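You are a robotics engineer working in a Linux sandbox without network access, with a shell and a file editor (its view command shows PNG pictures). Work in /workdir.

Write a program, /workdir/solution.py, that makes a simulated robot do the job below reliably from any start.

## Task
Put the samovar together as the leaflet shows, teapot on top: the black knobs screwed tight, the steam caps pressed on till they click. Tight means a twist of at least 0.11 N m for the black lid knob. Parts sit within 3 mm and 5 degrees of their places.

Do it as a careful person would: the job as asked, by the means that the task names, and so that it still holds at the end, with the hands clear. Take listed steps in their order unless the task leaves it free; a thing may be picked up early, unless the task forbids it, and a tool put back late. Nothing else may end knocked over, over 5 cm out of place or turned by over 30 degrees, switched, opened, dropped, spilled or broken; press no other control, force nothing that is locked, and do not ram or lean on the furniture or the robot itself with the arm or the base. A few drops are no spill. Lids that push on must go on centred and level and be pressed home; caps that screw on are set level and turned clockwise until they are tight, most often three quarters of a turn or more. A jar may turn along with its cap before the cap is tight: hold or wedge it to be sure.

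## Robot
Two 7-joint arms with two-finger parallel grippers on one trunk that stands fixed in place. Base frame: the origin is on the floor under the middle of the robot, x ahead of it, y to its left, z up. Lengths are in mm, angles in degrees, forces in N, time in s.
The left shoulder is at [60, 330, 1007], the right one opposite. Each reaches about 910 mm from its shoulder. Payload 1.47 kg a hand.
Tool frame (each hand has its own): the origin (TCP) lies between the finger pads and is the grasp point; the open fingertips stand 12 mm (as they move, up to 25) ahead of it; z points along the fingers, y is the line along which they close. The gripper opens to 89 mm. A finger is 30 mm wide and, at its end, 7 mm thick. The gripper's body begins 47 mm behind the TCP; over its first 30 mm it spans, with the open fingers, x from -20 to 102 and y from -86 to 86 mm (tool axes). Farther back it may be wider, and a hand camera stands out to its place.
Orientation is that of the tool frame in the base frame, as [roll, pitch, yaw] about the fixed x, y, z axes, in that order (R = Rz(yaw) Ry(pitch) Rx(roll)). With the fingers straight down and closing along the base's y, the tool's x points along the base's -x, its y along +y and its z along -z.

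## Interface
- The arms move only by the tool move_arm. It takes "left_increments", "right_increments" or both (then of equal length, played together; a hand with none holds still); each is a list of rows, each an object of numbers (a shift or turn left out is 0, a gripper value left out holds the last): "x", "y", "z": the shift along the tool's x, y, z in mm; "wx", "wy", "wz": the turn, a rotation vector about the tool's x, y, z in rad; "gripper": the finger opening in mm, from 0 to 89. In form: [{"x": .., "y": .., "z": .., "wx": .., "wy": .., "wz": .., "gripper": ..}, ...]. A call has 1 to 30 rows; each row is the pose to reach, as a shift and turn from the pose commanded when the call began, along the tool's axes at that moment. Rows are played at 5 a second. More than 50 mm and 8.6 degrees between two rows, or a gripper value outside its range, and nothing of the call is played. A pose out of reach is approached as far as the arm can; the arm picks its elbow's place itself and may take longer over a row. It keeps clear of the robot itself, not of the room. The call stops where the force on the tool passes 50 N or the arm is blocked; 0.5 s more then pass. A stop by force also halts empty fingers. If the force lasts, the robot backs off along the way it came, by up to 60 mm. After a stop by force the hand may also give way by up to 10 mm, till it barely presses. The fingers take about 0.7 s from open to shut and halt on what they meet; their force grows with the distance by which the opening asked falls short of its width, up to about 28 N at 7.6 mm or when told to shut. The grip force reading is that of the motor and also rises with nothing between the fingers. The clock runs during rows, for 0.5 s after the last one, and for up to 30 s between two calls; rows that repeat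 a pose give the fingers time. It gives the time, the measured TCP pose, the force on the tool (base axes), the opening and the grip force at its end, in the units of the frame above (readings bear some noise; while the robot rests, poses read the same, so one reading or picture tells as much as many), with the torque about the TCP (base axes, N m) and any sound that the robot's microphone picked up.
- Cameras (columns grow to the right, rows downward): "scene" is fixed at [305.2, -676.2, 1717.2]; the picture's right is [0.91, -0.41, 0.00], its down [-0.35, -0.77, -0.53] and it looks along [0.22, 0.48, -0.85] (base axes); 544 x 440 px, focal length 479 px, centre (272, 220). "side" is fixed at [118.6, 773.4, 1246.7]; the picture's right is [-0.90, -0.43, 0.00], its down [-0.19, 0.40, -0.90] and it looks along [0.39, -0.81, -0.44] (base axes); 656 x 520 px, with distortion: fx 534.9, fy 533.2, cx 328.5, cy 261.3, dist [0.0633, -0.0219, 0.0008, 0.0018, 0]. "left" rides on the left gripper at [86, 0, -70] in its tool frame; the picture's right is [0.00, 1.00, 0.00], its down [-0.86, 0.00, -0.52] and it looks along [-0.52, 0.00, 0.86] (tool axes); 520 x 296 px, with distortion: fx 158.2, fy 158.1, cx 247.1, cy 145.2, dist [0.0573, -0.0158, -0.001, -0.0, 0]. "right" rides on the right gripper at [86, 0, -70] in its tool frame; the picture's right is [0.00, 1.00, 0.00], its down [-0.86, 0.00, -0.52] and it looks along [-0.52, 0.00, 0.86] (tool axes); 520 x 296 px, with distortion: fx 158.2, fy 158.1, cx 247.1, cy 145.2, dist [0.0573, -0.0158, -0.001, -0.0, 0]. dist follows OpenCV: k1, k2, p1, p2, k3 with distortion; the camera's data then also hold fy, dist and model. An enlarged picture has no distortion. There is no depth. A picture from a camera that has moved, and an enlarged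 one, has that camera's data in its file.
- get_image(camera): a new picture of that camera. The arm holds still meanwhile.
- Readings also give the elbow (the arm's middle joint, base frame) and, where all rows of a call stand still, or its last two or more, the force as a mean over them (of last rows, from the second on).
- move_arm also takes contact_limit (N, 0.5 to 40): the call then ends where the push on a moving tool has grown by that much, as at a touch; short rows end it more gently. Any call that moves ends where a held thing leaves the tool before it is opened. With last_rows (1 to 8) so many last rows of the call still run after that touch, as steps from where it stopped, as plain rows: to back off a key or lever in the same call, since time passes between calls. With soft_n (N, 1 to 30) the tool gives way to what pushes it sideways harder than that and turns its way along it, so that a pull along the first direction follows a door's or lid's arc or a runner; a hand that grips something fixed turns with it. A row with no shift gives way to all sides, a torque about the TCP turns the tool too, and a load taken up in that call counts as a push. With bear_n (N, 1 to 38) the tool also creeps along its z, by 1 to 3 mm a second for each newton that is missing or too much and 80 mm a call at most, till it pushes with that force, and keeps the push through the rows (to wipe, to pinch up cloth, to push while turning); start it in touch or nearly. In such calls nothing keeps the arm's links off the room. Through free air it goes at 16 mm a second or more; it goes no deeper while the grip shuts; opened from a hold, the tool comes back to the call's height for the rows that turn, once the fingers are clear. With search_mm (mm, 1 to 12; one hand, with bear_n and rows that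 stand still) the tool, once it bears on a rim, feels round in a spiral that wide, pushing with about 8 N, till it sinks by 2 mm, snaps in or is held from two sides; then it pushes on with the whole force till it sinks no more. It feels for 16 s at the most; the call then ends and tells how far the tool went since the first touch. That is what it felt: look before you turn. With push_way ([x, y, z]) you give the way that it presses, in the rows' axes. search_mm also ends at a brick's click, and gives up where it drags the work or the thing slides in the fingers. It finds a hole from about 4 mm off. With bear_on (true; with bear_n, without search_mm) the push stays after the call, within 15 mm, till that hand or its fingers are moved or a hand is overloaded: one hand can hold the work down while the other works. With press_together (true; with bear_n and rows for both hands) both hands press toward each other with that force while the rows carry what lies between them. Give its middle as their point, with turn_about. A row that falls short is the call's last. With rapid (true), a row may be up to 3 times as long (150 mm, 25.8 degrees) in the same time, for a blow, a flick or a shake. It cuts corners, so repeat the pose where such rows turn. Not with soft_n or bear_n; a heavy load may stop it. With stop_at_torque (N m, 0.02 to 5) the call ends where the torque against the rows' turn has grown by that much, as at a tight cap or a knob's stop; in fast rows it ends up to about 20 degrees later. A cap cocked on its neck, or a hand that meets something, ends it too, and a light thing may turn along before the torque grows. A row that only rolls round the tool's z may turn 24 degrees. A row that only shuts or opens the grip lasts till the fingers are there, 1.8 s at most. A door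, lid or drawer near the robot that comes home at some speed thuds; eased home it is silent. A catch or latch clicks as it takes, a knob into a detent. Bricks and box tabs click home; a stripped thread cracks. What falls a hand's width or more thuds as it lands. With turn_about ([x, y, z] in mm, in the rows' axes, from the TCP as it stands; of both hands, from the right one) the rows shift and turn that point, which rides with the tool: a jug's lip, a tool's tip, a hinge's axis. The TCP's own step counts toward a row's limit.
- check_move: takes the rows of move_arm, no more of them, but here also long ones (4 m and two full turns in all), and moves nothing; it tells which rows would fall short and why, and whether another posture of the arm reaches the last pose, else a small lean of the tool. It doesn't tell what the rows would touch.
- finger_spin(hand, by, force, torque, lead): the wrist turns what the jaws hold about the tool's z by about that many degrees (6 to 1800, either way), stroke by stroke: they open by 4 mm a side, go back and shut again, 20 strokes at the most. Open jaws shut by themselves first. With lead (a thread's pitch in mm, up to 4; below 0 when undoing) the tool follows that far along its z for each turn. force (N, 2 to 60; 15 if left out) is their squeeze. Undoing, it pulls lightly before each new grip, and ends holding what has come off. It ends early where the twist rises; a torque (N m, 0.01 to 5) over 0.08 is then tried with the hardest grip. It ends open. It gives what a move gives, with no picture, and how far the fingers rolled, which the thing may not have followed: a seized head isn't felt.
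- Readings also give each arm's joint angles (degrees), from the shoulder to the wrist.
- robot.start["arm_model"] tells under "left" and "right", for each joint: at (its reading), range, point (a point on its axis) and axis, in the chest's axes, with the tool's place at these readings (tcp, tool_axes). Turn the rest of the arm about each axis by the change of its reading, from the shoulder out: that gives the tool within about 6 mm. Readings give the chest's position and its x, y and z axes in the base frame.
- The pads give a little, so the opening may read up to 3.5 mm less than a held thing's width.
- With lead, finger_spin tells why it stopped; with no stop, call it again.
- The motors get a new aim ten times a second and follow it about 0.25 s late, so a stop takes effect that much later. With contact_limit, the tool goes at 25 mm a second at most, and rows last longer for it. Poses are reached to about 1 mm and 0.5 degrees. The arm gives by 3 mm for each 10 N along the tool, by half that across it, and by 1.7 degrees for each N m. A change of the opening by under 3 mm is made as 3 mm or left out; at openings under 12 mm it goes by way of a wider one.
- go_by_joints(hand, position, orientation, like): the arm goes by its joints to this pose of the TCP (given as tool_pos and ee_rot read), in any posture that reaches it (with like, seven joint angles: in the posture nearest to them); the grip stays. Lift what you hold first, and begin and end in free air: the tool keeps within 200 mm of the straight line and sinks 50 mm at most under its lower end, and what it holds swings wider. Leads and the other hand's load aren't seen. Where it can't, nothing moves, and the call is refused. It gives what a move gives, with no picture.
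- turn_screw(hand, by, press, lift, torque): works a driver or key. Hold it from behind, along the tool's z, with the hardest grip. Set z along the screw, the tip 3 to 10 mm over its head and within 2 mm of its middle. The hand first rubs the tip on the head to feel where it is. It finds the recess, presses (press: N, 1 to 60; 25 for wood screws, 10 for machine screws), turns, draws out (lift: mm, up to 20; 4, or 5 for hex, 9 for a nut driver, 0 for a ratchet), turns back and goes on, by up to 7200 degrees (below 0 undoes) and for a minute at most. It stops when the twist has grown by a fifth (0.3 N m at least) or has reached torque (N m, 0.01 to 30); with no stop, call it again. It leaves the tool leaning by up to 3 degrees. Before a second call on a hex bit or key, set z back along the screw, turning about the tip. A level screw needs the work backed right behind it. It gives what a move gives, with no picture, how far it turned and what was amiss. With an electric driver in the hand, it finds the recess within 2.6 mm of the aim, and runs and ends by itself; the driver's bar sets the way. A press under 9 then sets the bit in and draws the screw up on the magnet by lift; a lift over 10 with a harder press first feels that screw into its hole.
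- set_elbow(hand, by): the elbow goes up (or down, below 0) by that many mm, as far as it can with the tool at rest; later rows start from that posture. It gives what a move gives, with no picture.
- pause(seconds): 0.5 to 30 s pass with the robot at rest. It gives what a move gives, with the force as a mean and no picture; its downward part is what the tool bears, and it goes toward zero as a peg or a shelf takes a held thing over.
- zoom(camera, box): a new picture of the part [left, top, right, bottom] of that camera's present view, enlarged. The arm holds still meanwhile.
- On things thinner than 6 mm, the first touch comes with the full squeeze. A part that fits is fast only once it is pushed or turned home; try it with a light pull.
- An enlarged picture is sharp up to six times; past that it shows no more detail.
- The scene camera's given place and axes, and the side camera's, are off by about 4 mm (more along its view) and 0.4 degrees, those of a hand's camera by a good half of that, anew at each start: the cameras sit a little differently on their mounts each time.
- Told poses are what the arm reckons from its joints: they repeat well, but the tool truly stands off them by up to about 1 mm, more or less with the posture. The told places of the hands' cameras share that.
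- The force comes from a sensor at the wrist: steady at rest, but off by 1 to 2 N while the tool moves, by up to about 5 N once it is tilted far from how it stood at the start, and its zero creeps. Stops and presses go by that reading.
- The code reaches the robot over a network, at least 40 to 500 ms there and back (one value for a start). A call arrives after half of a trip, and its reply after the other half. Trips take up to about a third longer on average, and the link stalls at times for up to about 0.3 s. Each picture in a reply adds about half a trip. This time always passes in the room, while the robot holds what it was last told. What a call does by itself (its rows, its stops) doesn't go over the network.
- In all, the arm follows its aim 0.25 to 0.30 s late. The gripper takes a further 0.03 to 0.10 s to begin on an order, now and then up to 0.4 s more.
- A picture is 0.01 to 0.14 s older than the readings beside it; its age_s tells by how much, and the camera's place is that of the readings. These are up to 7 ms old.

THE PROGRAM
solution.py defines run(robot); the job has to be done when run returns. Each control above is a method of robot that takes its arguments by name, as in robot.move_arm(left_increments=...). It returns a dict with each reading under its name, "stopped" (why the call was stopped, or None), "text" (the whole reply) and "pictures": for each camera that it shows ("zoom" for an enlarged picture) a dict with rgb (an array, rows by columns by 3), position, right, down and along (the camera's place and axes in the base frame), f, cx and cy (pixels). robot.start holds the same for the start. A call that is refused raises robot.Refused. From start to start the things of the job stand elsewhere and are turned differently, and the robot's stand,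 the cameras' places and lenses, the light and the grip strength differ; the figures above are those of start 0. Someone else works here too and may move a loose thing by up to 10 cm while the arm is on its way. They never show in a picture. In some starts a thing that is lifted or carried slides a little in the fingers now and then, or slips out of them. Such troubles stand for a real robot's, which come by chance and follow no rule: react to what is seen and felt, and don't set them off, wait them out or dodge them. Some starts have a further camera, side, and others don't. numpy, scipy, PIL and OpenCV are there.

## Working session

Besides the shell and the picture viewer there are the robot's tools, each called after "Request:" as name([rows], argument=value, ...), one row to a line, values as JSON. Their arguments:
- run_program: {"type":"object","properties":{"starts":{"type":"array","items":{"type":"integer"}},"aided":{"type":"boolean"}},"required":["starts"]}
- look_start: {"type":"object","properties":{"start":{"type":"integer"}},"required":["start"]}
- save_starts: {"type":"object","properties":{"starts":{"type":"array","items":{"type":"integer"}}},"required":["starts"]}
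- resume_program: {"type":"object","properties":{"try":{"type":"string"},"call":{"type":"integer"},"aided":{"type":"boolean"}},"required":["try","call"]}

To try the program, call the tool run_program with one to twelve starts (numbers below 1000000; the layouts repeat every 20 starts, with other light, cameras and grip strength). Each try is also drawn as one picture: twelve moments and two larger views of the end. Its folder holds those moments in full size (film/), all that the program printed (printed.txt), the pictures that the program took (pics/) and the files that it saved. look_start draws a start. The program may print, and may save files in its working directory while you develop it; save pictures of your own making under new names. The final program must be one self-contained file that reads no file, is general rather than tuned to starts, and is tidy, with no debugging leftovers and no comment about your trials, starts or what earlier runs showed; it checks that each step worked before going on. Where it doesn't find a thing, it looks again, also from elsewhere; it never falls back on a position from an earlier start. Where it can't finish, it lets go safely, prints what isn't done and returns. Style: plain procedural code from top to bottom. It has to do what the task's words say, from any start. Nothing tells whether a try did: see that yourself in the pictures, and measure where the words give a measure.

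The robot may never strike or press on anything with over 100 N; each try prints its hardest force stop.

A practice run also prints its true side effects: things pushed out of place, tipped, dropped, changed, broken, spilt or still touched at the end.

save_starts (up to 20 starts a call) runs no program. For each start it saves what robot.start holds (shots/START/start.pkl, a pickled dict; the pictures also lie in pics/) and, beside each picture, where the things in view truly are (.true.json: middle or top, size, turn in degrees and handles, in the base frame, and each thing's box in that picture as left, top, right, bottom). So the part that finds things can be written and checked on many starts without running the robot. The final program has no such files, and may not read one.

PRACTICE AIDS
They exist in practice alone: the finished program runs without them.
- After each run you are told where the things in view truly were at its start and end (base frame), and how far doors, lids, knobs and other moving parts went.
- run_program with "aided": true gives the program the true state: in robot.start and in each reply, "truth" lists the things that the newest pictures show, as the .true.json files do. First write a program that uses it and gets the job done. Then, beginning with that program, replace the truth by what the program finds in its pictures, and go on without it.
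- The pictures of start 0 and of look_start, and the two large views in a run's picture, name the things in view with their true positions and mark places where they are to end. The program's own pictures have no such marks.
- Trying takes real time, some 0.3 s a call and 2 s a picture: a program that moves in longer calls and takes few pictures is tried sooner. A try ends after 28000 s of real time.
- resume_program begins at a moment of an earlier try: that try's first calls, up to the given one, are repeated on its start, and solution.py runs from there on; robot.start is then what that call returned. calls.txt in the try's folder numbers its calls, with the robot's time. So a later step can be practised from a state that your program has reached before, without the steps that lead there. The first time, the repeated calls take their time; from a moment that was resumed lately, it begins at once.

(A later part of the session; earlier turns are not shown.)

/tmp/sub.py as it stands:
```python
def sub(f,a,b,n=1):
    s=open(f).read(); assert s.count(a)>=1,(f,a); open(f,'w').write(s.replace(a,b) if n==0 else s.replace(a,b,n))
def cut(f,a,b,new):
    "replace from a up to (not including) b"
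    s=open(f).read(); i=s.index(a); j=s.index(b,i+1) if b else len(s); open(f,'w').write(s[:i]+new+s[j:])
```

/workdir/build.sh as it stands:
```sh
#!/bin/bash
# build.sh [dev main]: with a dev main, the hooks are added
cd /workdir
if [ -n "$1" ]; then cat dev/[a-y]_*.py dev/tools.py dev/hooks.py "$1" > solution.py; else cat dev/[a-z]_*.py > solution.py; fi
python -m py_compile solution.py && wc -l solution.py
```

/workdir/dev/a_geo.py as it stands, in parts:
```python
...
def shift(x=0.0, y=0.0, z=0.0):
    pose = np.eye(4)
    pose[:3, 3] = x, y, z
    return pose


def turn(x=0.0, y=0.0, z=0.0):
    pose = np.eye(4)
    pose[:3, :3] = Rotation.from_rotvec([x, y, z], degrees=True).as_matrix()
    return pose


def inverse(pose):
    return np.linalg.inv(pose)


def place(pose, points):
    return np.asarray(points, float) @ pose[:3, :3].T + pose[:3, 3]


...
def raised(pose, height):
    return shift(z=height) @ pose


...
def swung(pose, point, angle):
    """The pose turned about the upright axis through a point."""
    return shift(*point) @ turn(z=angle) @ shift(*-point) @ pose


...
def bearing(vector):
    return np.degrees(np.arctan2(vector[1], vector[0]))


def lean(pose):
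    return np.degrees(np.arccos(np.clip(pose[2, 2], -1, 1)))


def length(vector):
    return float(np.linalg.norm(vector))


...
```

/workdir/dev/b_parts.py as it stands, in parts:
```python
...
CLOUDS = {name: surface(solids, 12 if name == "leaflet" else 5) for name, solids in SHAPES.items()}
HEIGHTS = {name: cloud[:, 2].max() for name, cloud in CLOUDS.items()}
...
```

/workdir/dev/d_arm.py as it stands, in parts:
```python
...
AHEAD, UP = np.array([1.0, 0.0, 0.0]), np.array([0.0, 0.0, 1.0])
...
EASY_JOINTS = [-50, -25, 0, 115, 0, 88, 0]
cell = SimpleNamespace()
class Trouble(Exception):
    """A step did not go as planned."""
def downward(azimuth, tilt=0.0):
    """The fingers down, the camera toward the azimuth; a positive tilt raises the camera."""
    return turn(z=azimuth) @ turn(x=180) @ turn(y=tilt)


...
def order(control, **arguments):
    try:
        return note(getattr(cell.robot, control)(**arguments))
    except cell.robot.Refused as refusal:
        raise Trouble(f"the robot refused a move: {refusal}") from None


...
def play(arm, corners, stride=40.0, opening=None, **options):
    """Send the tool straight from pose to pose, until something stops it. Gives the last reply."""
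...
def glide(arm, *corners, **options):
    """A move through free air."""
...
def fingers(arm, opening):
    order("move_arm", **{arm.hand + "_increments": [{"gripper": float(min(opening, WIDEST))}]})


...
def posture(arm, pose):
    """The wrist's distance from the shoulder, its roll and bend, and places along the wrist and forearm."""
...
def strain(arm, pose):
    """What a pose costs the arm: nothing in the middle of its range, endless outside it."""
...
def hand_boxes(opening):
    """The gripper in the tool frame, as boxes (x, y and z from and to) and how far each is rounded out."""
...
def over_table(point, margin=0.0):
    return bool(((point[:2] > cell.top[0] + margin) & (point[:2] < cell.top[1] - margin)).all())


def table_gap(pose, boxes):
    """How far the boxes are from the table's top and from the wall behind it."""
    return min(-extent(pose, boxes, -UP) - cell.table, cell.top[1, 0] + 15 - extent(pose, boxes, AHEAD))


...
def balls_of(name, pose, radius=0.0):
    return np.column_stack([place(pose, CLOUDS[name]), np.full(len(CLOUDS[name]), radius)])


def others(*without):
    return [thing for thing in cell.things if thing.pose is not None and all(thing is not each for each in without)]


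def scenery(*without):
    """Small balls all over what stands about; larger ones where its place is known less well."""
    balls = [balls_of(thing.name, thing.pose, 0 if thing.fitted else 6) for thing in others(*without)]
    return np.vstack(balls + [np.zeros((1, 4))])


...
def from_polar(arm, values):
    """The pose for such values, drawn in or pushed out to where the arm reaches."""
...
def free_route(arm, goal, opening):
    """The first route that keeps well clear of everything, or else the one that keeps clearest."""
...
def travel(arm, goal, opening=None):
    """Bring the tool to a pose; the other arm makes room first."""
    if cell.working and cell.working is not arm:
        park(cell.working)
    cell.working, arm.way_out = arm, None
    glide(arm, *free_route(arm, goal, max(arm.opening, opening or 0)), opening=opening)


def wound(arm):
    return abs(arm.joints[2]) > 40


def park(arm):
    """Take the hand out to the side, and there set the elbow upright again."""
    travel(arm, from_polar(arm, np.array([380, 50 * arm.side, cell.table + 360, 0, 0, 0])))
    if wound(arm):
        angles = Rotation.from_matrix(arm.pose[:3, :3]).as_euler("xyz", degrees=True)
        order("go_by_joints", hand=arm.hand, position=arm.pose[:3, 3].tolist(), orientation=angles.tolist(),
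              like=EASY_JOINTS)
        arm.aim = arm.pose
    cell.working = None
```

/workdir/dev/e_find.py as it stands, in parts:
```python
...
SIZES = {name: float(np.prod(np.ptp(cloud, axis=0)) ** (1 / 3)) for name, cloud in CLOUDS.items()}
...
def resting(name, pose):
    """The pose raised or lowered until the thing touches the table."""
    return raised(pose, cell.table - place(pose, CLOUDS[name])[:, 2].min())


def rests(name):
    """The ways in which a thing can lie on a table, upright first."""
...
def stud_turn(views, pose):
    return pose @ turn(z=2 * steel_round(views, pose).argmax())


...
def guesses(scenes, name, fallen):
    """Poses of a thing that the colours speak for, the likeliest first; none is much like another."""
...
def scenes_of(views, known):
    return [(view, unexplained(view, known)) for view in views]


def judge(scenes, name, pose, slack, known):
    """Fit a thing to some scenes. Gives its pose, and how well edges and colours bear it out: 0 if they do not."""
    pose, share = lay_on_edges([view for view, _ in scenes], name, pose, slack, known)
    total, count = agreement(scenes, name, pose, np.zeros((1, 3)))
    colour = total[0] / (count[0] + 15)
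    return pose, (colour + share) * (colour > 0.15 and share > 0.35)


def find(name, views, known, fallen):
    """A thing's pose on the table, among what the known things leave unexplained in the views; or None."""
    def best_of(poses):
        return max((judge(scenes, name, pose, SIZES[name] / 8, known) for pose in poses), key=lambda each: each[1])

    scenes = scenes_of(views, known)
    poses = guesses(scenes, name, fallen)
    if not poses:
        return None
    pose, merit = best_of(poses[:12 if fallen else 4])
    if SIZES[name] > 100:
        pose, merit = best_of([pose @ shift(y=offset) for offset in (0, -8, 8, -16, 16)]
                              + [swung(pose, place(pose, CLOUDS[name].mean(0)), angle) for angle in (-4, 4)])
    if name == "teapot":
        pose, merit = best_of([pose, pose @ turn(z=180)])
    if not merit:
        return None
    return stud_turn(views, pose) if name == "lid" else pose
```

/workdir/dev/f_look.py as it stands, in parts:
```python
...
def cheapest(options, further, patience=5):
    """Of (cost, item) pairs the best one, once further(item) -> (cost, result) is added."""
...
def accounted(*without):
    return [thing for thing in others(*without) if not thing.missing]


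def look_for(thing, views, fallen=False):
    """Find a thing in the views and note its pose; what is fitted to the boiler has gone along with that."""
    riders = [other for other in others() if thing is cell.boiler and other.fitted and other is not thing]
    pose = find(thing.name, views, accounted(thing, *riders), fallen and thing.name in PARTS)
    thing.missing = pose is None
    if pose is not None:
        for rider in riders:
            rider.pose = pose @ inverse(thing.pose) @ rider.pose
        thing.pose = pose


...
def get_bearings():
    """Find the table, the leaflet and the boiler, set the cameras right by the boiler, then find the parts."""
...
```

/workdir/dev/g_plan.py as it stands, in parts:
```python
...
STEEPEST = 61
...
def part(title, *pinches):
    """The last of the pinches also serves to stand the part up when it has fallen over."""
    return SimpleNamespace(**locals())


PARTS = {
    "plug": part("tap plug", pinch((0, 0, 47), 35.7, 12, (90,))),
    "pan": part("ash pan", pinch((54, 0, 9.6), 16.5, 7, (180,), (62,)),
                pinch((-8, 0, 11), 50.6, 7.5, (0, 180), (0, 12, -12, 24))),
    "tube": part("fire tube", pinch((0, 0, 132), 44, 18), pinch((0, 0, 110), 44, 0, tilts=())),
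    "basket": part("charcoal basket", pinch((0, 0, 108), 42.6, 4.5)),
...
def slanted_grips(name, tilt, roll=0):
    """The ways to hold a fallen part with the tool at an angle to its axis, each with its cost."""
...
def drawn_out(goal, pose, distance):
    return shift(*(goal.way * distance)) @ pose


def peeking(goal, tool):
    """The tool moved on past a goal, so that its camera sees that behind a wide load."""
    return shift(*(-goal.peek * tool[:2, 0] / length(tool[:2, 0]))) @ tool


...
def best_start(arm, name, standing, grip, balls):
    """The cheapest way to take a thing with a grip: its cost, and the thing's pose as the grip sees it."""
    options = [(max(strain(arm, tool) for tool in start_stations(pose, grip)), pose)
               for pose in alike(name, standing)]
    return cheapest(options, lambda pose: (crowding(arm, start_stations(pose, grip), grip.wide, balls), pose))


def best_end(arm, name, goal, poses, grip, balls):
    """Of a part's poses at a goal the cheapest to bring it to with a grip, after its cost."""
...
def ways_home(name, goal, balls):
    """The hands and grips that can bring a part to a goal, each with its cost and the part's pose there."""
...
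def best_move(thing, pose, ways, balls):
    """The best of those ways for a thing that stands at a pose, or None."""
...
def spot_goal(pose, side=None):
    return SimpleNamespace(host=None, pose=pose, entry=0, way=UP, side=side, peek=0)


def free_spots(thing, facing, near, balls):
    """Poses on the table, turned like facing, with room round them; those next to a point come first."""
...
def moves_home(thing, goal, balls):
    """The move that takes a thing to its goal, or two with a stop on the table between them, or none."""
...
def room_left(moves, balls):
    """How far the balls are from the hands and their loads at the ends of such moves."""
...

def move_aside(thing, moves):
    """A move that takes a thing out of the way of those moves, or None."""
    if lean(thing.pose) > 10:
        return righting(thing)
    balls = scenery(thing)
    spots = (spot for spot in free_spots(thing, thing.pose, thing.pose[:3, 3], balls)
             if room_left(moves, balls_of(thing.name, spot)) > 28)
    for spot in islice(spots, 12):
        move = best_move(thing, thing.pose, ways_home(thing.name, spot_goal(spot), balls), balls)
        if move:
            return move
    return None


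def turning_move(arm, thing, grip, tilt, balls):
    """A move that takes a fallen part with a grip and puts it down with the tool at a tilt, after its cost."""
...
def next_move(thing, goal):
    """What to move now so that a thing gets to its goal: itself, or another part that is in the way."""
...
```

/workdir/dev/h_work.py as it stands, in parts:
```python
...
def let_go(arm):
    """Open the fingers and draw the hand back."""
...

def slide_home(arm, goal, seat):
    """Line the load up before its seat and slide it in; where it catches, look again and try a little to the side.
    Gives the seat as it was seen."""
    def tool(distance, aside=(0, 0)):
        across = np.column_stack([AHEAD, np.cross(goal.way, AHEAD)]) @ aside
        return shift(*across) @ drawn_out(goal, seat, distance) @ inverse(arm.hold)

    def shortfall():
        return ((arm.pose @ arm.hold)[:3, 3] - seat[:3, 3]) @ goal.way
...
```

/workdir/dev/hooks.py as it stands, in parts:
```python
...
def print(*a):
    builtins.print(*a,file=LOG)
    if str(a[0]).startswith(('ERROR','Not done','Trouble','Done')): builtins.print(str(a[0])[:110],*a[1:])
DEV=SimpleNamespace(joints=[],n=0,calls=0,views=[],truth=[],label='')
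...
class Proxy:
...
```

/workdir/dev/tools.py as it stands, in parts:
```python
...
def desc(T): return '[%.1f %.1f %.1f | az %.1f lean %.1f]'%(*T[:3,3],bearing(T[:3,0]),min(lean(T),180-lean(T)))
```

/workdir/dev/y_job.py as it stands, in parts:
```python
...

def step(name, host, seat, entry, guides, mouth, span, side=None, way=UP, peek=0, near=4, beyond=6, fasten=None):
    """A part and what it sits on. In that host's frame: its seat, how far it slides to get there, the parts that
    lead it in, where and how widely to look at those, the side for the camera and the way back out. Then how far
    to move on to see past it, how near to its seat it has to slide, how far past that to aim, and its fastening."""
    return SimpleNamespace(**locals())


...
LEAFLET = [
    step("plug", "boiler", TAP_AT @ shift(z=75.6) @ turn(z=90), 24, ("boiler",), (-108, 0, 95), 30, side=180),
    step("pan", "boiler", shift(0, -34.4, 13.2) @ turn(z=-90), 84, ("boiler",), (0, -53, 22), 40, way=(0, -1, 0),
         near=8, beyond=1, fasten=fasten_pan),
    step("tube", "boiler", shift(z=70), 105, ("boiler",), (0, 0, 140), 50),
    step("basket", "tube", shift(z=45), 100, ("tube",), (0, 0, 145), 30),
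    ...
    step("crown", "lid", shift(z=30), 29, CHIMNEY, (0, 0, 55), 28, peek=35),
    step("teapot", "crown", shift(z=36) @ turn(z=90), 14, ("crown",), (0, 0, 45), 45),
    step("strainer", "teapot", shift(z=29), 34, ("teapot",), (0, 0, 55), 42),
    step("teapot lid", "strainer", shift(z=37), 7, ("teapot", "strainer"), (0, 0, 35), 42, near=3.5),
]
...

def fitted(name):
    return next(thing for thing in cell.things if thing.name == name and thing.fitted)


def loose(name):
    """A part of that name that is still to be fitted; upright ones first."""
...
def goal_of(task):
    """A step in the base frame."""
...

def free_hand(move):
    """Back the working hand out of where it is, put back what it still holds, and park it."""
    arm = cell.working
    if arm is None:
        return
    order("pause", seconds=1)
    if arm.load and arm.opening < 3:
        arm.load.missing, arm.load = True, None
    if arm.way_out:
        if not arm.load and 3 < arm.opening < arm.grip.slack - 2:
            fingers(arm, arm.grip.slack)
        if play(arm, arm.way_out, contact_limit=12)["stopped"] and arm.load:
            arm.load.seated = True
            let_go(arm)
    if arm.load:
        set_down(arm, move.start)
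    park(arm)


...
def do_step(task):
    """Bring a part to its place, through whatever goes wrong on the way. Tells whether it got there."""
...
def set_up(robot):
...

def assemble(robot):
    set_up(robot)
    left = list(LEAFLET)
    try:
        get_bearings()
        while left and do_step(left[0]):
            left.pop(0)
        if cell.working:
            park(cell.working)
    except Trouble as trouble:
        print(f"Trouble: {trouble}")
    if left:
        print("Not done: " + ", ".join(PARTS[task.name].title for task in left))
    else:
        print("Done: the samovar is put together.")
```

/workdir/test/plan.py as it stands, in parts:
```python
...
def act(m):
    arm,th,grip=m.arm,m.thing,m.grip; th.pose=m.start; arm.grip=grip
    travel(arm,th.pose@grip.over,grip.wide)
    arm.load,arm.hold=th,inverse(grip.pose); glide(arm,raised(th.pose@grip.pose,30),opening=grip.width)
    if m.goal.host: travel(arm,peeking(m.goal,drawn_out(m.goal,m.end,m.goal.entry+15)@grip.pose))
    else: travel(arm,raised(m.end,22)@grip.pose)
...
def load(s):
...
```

```bash
cd /workdir; python - <<'E'
exec(open('/tmp/sub.py').read())
cut('dev/d_arm.py','def park(arm):',None,'''def unwind(arm):
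    """Set the elbow upright again. Tells whether the arm found a way."""
    angles = Rotation.from_matrix(arm.pose[:3, :3]).as_euler("xyz", degrees=True)
    try:
        order("go_by_joints", hand=arm.hand, position=arm.pose[:3, 3].tolist(), orientation=angles.tolist(),
              like=EASY_JOINTS)
    except Trouble:
        return False
    arm.aim = arm.pose
    return True


def park(arm):
    """Take the hand out to the side, with the arm in an easy posture."""
    for distance, heading in ((380, 50), (440, 40), (400, 60)):
        travel(arm, from_polar(arm, np.array([distance, heading * arm.side, cell.table + 360, 0, 0, 0])))
        if not wound(arm) or unwind(arm):
            break
    cell.working = None
''')
# finder: a hint and a second pass
cut('dev/e_find.py','def find(',None,'''def find(name, views, known, fallen, hints):
    """A thing's pose on the table, among what the known things leave unexplained in the views; or None."""
    def best_of(poses):
        return max((judge(scenes, name, pose, SIZES[name] / 8, known) for pose in poses), key=lambda each: each[1])

    scenes = scenes_of(views, known)
    poses = hints + guesses(scenes, name, fallen)[:12 if fallen else 4]
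    if not poses:
        return None
    pose, merit = best_of(poses)
    if SIZES[name] > 100:
        pose, merit = best_of([pose @ shift(y=offset) for offset in (0, -8, 8, -16, 16)]
                              + [swung(pose, place(pose, CLOUDS[name].mean(0)), angle) for angle in (-4, 4)])
    if name == "teapot":
        pose, merit = best_of([pose, resting(name, pose @ turn(z=180))])
    if not merit:
        return None
    return stud_turn(views, pose) if name == "lid" else pose
''')
sub('dev/f_look.py','def look_for(thing, views, fallen=False):','def look_for(thing, views, fallen=False):')
sub('dev/f_look.py','''    pose = find(thing.name, views, accounted(thing, *riders), fallen and thing.name in PARTS)
''','''    hints = [] if thing.missing else [thing.pose]
    pose = find(thing.name, views, accounted(thing, *riders), fallen and thing.name in PARTS, hints)
''')
# pull toward the axis
sub('dev/h_work.py','''def slide_home(arm, goal, seat):''','''def inward(goal, seat):
    """A small shift from a seat toward the chimney's axis, so that the play of stacked parts does not add up."""
    if not goal.play:
        return np.zeros(2)
    offset = np.mean([fitted(name).pose[:2, 3] for name in ("tube", "lid", "crown")], axis=0) - seat[:2, 3]
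    return offset * min(0.6, goal.play / max(length(offset), 1e-6))


def slide_home(arm, goal, seat):''')
sub('dev/h_work.py','''np.cross(goal.way, AHEAD)]) @ aside''','''np.cross(goal.way, AHEAD)]) @ (aside + inward(goal, seat))''')
cut('dev/y_job.py','def step(','ON_LID,','''def step(name, host, seat, entry, guides, mouth, span, side=None, way=UP, peek=0, near=4, beyond=6, play=0,
         fasten=None):
    """A step of the leaflet: a part goes on its host. Places and directions are in the host's frame.

    seat, entry, way: where it ends, how far it slides to get there, and the way back out
    guides, mouth, span: the parts that lead it in, and where and how widely to look at those
    side, peek: the side for the camera, and how far to move on to see past the part
    near, beyond, play: how near to its seat it has to get, how far past that to aim, how far it may be set aside
    fasten: what makes it fast there
    """
    return SimpleNamespace(**locals())


''')
sub('dev/y_job.py','("crown",), (0, 0, 45), 45),','("crown",), (0, 0, 45), 45, play=0.8),')
sub('dev/y_job.py','("teapot",), (0, 0, 55), 42),','("teapot",), (0, 0, 55), 42, play=0.9),')
sub('dev/y_job.py','(0, 0, 35), 42, near=3.5),','(0, 0, 35), 42, near=3.5,\n         play=0.5),')
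sub('dev/y_job.py','''def fitted(name):
    return next(thing for thing in cell.things if thing.name == name and thing.fitted)


''','')
sub('dev/d_arm.py','''def scenery(''','''def fitted(name):
    return next(thing for thing in cell.things if thing.name == name and thing.fitted)


def scenery(''')
sub('dev/y_job.py','''def assemble(robot):
    set_up(robot)
    left = list(LEAFLET)
    try:
        get_bearings()
        while left and do_step(left[0]):
            left.pop(0)
        if cell.working:
            park(cell.working)
    except Trouble as trouble:
        print(f"Trouble: {trouble}")
''','''def succeeds(action, times):
    """Try something up to so many times. Tells whether it worked."""
    for _ in range(times):
        try:
            action()
            return True
        except Trouble as trouble:
            print(f"Trouble: {trouble}")
    return False


def assemble(robot):
    set_up(robot)
    left = list(LEAFLET)
    if succeeds(get_bearings, 3):
        while left and do_step(left[0]):
            left.pop(0)
    succeeds(lambda: cell.working and park(cell.working), 2)
''')
sub('dev/y_job.py','''    try:
        free_hand(move)
    except Trouble:
        arm = cell.working
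        if arm.load:
            play(arm, [raised(arm.pose, cell.table - arm.pose[2, 3])], contact_limit=3)
            let_go(arm)
''','''    def lower():
        play(arm, [raised(arm.pose, cell.table - arm.pose[2, 3])], contact_limit=3)
        let_go(arm)

    arm = cell.working
    if not succeeds(lambda: free_hand(move), 1) and arm.load:
        succeeds(lower, 1)
''')
E
cat > test/right.py <<'E'
"""right.py part... : random fallen poses; plan righting offline"""
__name__='x'
exec(open('test/plan.py').read())
for name in sys.argv[1:]:
    R=rests(name); print(name,'rests',[int(lean(r)) for r in R],flush=True)
    for ri,rest in enumerate(R[1:]):
        out=[]; t0=time.time()
        for k in range(int(os.environ.get('K',8))):
            rng=np.random.default_rng(k+17*ri); load(int(rng.integers(20)))
            c=[t for t in cell.things if t.name==name]
            if not c: continue
            th=c[0]
            for task in LEAFLET:
                if task.name==name: break
                c=[t for t in cell.things if t.name==task.name and not t.fitted]
                o=c[0] if c else SimpleNamespace(name=task.name,missing=False,seated=False)
                o.pose=goal_of(task).pose; o.fitted=True
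                if not c: cell.things.append(o)
            home=th.pose[:3,3]
            while True:
                spot=cell.boiler.pose[:3,3]+rng.uniform(0.2,1)*(home-cell.boiler.pose[:3,3])+np.r_[rng.normal(0,70,2),0]
                p=resting(name,shift(*spot)@turn(z=rng.uniform(0,360))@rest@shift(*-CLOUDS[name].mean(0)))
                if cKDTree(scenery(th)[:,:3]).query(place(p,CLOUDS[name]))[0].min()>5 and over_table(spot,30) and (spot[0]<cell.boiler.pose[0,3]+90 or spot[1]>cell.boiler.pose[1,3]-60): break
            th.pose=p; n=0; s=''
            try:
                while lean(th.pose)>10 and n<4:
                    m=next_move(th,goal_of(task)); act(m); n+=1
                    if m.thing is not th: s+='a'; continue
                    L=lean(m.end); s+='%d,'%L
                    best=min(R,key=lambda r:abs(lean(r)-L)+(20 if lean(r)>5 else 0))
                    th.pose=resting(name,shift(*m.end[:3,3])@turn(z=bearing(m.end[:3,2]))@best) if lean(best)>5 else resting(name,shift(*m.end[:3,3]))
                out.append(s[:-1] if lean(th.pose)<10 else s+'LOOP')
            except Trouble as e: out.append(s+('ROUTE' if 'way' in str(e) else 'NONE')+'(%d,%d)'%tuple(p[:2,3]-cell.boiler.pose[:2,3]))
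        print('  ',int(lean(rest)),' '.join(out),'%.0fs'%(time.time()-t0),flush=True)
E
export OMP_NUM_THREADS=1; (K=6 timeout 570 python test/right.py knob cap strainer "teapot lid" tube basket > /tmp/a.txt 2>&1 &  K=6 timeout 570 python test/right.py crown plug teapot lid pan  > /tmp/b.txt 2>&1; wait); cat /tmp/a.txt /tmp/b.txt | cut -c1-200
```

```text
knob rests [0, 72, 89, 180]
   72 NONE(-53,101) 0 0 0 0 11 28s
   89 NONE(-110,-27) 89,0 0 0 89,0 0 39s
   180 85,89,0 97,89,0 85,NONE(-1,97) 97,0 107,0 90,89,7 90s
cap rests [0, 89, 144, 180]
   89 89,17 17 7 17 17 17 25s
   144 98,17 83,89,89,89,LOOP 83,NONE(-135,-114) 83,89,89,89,LOOP 83,17 NONE(-123,7) 48s
   180 107,17 107,89,89,89,LOOP 107,NONE(-139,173) 107,17 107,89,17 106,89,17 72s
strainer rests [0, 84, 180]
   84 0 0 0 22 0 0 14s
   180 96,0 90,0 97,0 97,84,0 97,10 97,22 94s
teapot lid rests [0, 136, 180]
   136 75 90,90,90,90,LOOP 90,90,90,90,LOOP 90,90,90,90,LOOP NONE(-85,-3) 90,90,90,90,LOOP 58s
crown rests [0, 72, 180]
   72 11 10 10 NONE(25,82) 10 10 16s
   180 89,10 90,11 90,11 90,11 90,10 90,10 26s
plug rests [0, 100, 180]
   100 4 4 NONE(36,-143) NONE(34,-140) NONE(-160,16) 5 7s
   180 89,4 107,NONE(-128,-166) 90,NONE(-150,11) 119,4 90,100,4 90,100,4 37s
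teapot rests [0, 70, 70, 116, 116, 180]
   70 0 0 0 8 0 0 79s
   70 9 0 0 0 0 0 80s
   116 21 NONE(-153,-45) NONE(-76,-180) NONE(-220,-245) NONE(10,-146) 20 29s
   116 NONE(-119,-223) 21 NONE(-78,-281) 21 NONE(28,-355) NONE(-62,-226) 29s
   180 NONE(-22,-210) NONE(-3,-254) NONE(-34,-243) NONE(12,-172) NONE(28,-179) NONE(-92,-137) 65s
lid rests [0, 180]
   180 NONE(-5,136) NONE(-111,127) NONE(-135,391) NONE(-219,219) NONE(-91,120) NONE(-133,279) 45s
pan rests [0, 89, 89, 89, 180]
   89 NONE(59,-64) NONE(-228,19) NONE(-23,-275) NONE(10,-127) NONE(-61,-123) NONE(-55,-142) 3s
   89 NONE(-51,-193) NONE(57,-231) 0 0 0 0 19s
   89 NONE(45,-277) NONE(-16,-326) NONE(-35,-182) NONE(-90,-159) NONE(-21,-181) NONE(39,-163) 3s
   180 90,NONE(-34,-391) NONE(28,-123) 107,NONE(-14,-162) 90,NONE(-27,-146) 90,NONE(-82,83) ROUTE(128,-9) 42s
```

```bash
cd /workdir; python - <<'E'
exec(open('/tmp/sub.py').read())
cut('dev/g_plan.py','def move_aside(',None,'''def turning_move(arm, thing, grip, tilt, across, balls):
    """A move that takes a fallen part with a grip and puts it down with the tool at a tilt, after its cost."""
    cost, start = best_start(arm, thing.name, thing.pose, grip, balls)
    if start is None:
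        return np.inf, None
    heading, poses, balls = bearing(start[:3, 3] - arm.shoulder), [], scenery(thing)
    handy = place(shift(*arm.shoulder) @ turn(z=heading), (430, 0, 0))
    for spot, azimuth in product(islice(free_spots(thing, np.eye(4), handy, balls), 30), range(0, 360, 30)):
        pose = downward(azimuth, tilt) @ inverse(grip.pose)
        pose = resting(thing.name, spot @ shift(*-place(pose, CLOUDS[thing.name].mean(0))) @ pose)
        drop = max(2 - table_gap(pose @ grip.pose, hand_boxes(grip.slack)), 0)
        if drop < 14:
            poses.append(raised(pose, drop))
    goal = spot_goal(None, heading + 90 if across else None)
    more, end = best_end(arm, thing.name, goal, poses, grip, balls)
    if end is None:
        return np.inf, None
    drop = end[2, 3] - resting(thing.name, end)[2, 3]
    return cost + more + drop, SimpleNamespace(arm=arm, thing=thing, grip=grip, goal=goal, start=start, end=end)


def tipping_angle(name):
    """How far a part can lean and still fall back on its foot."""
    cloud = CLOUDS[name] - CLOUDS[name].mean(0)
    heights = [-place(turn(x=angle), cloud)[:, 2].min() for angle in range(100)]
    return int(np.argmax(np.diff(heights, append=0) < 0))


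def righting(thing, balls):
    """The move that stands a fallen part up, else one that lays it on its side or in a handier place, or none."""
    slope, steady, options = lean(thing.pose), 0.6 * tipping_angle(thing.name), []
    for tilt in slope + np.array([-34, -29, -22, -12, 0, 15]):
        left = max(tilt - STEEPEST, 0)
        if left < steady or slope > 120:
            penalty = 12 * left / steady if left < steady else 40 + abs(left - 90) / 3
            options += [(penalty + cost, (grip, tilt - left, False)) for cost, grip in slanted_grips(thing.name, tilt)]
    for tilt, roll in product((0, 15, -15, 30, -30, 45, -45), (0, 180)):
        options += [(90 + abs(tilt) / 3 + cost, (grip, tilt if roll == 0 else -tilt, True))
                    for cost, grip in slanted_grips(thing.name, slope + tilt, roll)]
    options = [(cost, (arm, thing, *choice, balls)) for cost, choice in options for arm in cell.arms.values()]
    move = cheapest(options, lambda arguments: turning_move(*arguments))[1]
    return [move] if move else []


def move_aside(thing, moves):
    """The move that takes a thing out of the way of those moves, or none."""
    balls = scenery(thing)
    if lean(thing.pose) > 10:
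        return righting(thing, balls)
    spots = (spot for spot in free_spots(thing, thing.pose, thing.pose[:3, 3], balls)
             if room_left(moves, balls_of(thing.name, spot)) > 28)
    for spot in islice(spots, 12):
        move = best_move(thing, thing.pose, ways_home(thing.name, spot_goal(spot), balls), balls)
        if move:
            return [move]
    return []


def next_move(thing, goal):
    """What to move now so that a thing gets to its goal: itself, or another part that is in the way."""
    def plan(*ignored):
        balls = scenery(thing, *ignored)
        return righting(thing, balls) if lean(thing.pose) > 10 else moves_home(thing, goal, balls)

    moves = plan()
    if moves:
        return moves[0]
    movable = [other for other in others(thing) if other.name in PARTS and not other.fitted]
    moves = plan(*movable)
    gaps = [room_left(moves, balls_of(other.name, other.pose, 6)) if moves else np.inf for other in movable]
    for index in np.argsort(gaps):
        aside = gaps[index] < 20 and move_aside(movable[index], moves)
        if aside:
            return aside[0]
    raise Trouble("no hand can take it as it lies and bring it to its place")
''')
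sub('test/right.py',"best=min(R,key=lambda r:abs(lean(r)-L)+(20 if lean(r)>5 else 0))","best=R[0] if L<tipping_angle(name) else min(R[1:],key=lambda r:abs(lean(r)-L))")
sub('test/right.py',"    for ri,rest in enumerate(R[1:]):\n","    for ri,rest in enumerate(R[1:]):\n        if lean(rest)>140 and not os.environ.get('ALL'): continue\n")
sub('test/right.py',"[int(lean(r)) for r in R],","[int(lean(r)) for r in R],'tip',tipping_angle(name),")
E
cat > test/m9.py <<'E'
# drop test: lets some parts go in mid-carry, to exercise the recovery
import traceback
_sh=slide_home
def slide_home(arm,goal,seat):
    if DEV.drops.get(goal.name):
        DEV.drops[goal.name]-=1
        route=free_route(arm,peeking(goal,drawn_out(goal,seat,goal.entry+15)@inverse(arm.hold)),arm.opening)
        ok=[i for i,p in enumerate(route) if length((p@arm.hold)[:2,3]-cell.boiler.pose[:2,3])>125] or [0]
        k=ok[int(DEV.rng.uniform(.3,1)*len(ok))]; arm.way_out=None
        if k>1: glide(arm,*route[:k-1])
        tip=lambda p: p@turn(y=DEV.tip)
        DEV.tip=DEV.rng.choice([-16,16]) if strain(arm,route[k]@turn(y=16))+strain(arm,route[k]@turn(y=-16))<60 and route[k][2,3]>cell.table+HEIGHTS[goal.name]+50 else 0
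        glide(arm,tip(route[k])); print('  DROP',goal.name,desc(arm.pose@arm.hold))
        arm.load.missing,arm.load=True,None
        fingers(arm,89); fingers(arm,0)
        raise Trouble('test drop')
    return _sh(arm,goal,seat)
def run(robot):
    robot=Proxy(robot); DEV.t0=time.time()
    DEV.rng=np.random.default_rng(int(robot.start['pictures']['left']['rgb'].sum()))
    names=['plug','tube','basket','knob','cap','crown','strainer','teapot lid','teapot','lid','pan']
    DEV.drops={str(n):1 for n in DEV.rng.choice(names,5,replace=False,p=np.array([3,2,2,3,3,3,3,3,2,1,1])/26)}; print('drops',DEV.drops)
    try:
        assemble(robot); print('real %.0f'%(time.time()-DEV.t0))
    except Exception as e: open('error.txt','w').write(traceback.format_exc()); print('ERROR',repr(e)[:200])
    pickle.dump(DEV.views,open('views.pkl','wb')); pickle.dump(DEV.joints,open('joints.pkl','wb'))
E
export OMP_NUM_THREADS=1; (K=6 timeout 570 python test/right.py knob "teapot lid" tube basket cap > /tmp/a.txt 2>&1 &  K=6 timeout 570 python test/right.py plug crown strainer pan  > /tmp/b.txt 2>&1; wait); cat /tmp/a.txt /tmp/b.txt | cut -c1-200
```

```text
knob rests [0, 72, 89, 180] tip 23
   72 72,0 0 0 0 0 11 48s
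   89 NONE(-110,-27) 89,0 0 0 89,0 0 66s
teapot lid rests [0, 136, 180] tip 84
   136 41 45 45 90,45 NONE(-85,-3) 45 180s
tube rests [0, 89, 180] tip 17
   89 89,7 0 0 0 89,0 a89,0 64s
basket rests [0, 88, 180] tip 16
   88 0 NONE(234,-48) 0 88,0 0 NONE(205,-32) 109s
cap rests [0, 89, 144, 180] tip 47
   89 89,17 17 7 17 17 17 26s
plug rests [0, 100, 180] tip 12
   100 4 4 100,100,100,4 NONE(34,-140) NONE(-160,16) 5 27s
crown rests [0, 72, 180] tip 41
   72 11 10 10 NONE(25,82) 10 10 47s
strainer rests [0, 84, 180] tip 40
   84 0 0 0 22 0 0 18s
pan rests [0, 89, 89, 89, 180] tip 74
   89 NONE(59,-64) NONE(-228,19) NONE(-23,-275) NONE(10,-127) NONE(-61,-123) NONE(-55,-142) 20s
   89 89,NONE(-51,-193) 89,NONE(57,-231) 0 0 0 0 39s
   89 NONE(45,-277) NONE(-16,-326) NONE(-35,-182) NONE(-90,-159) NONE(-21,-181) NONE(39,-163) 21s
```

```bash
cd /workdir; ./build.sh test/m9.py
```

```text
2136 solution.py
```

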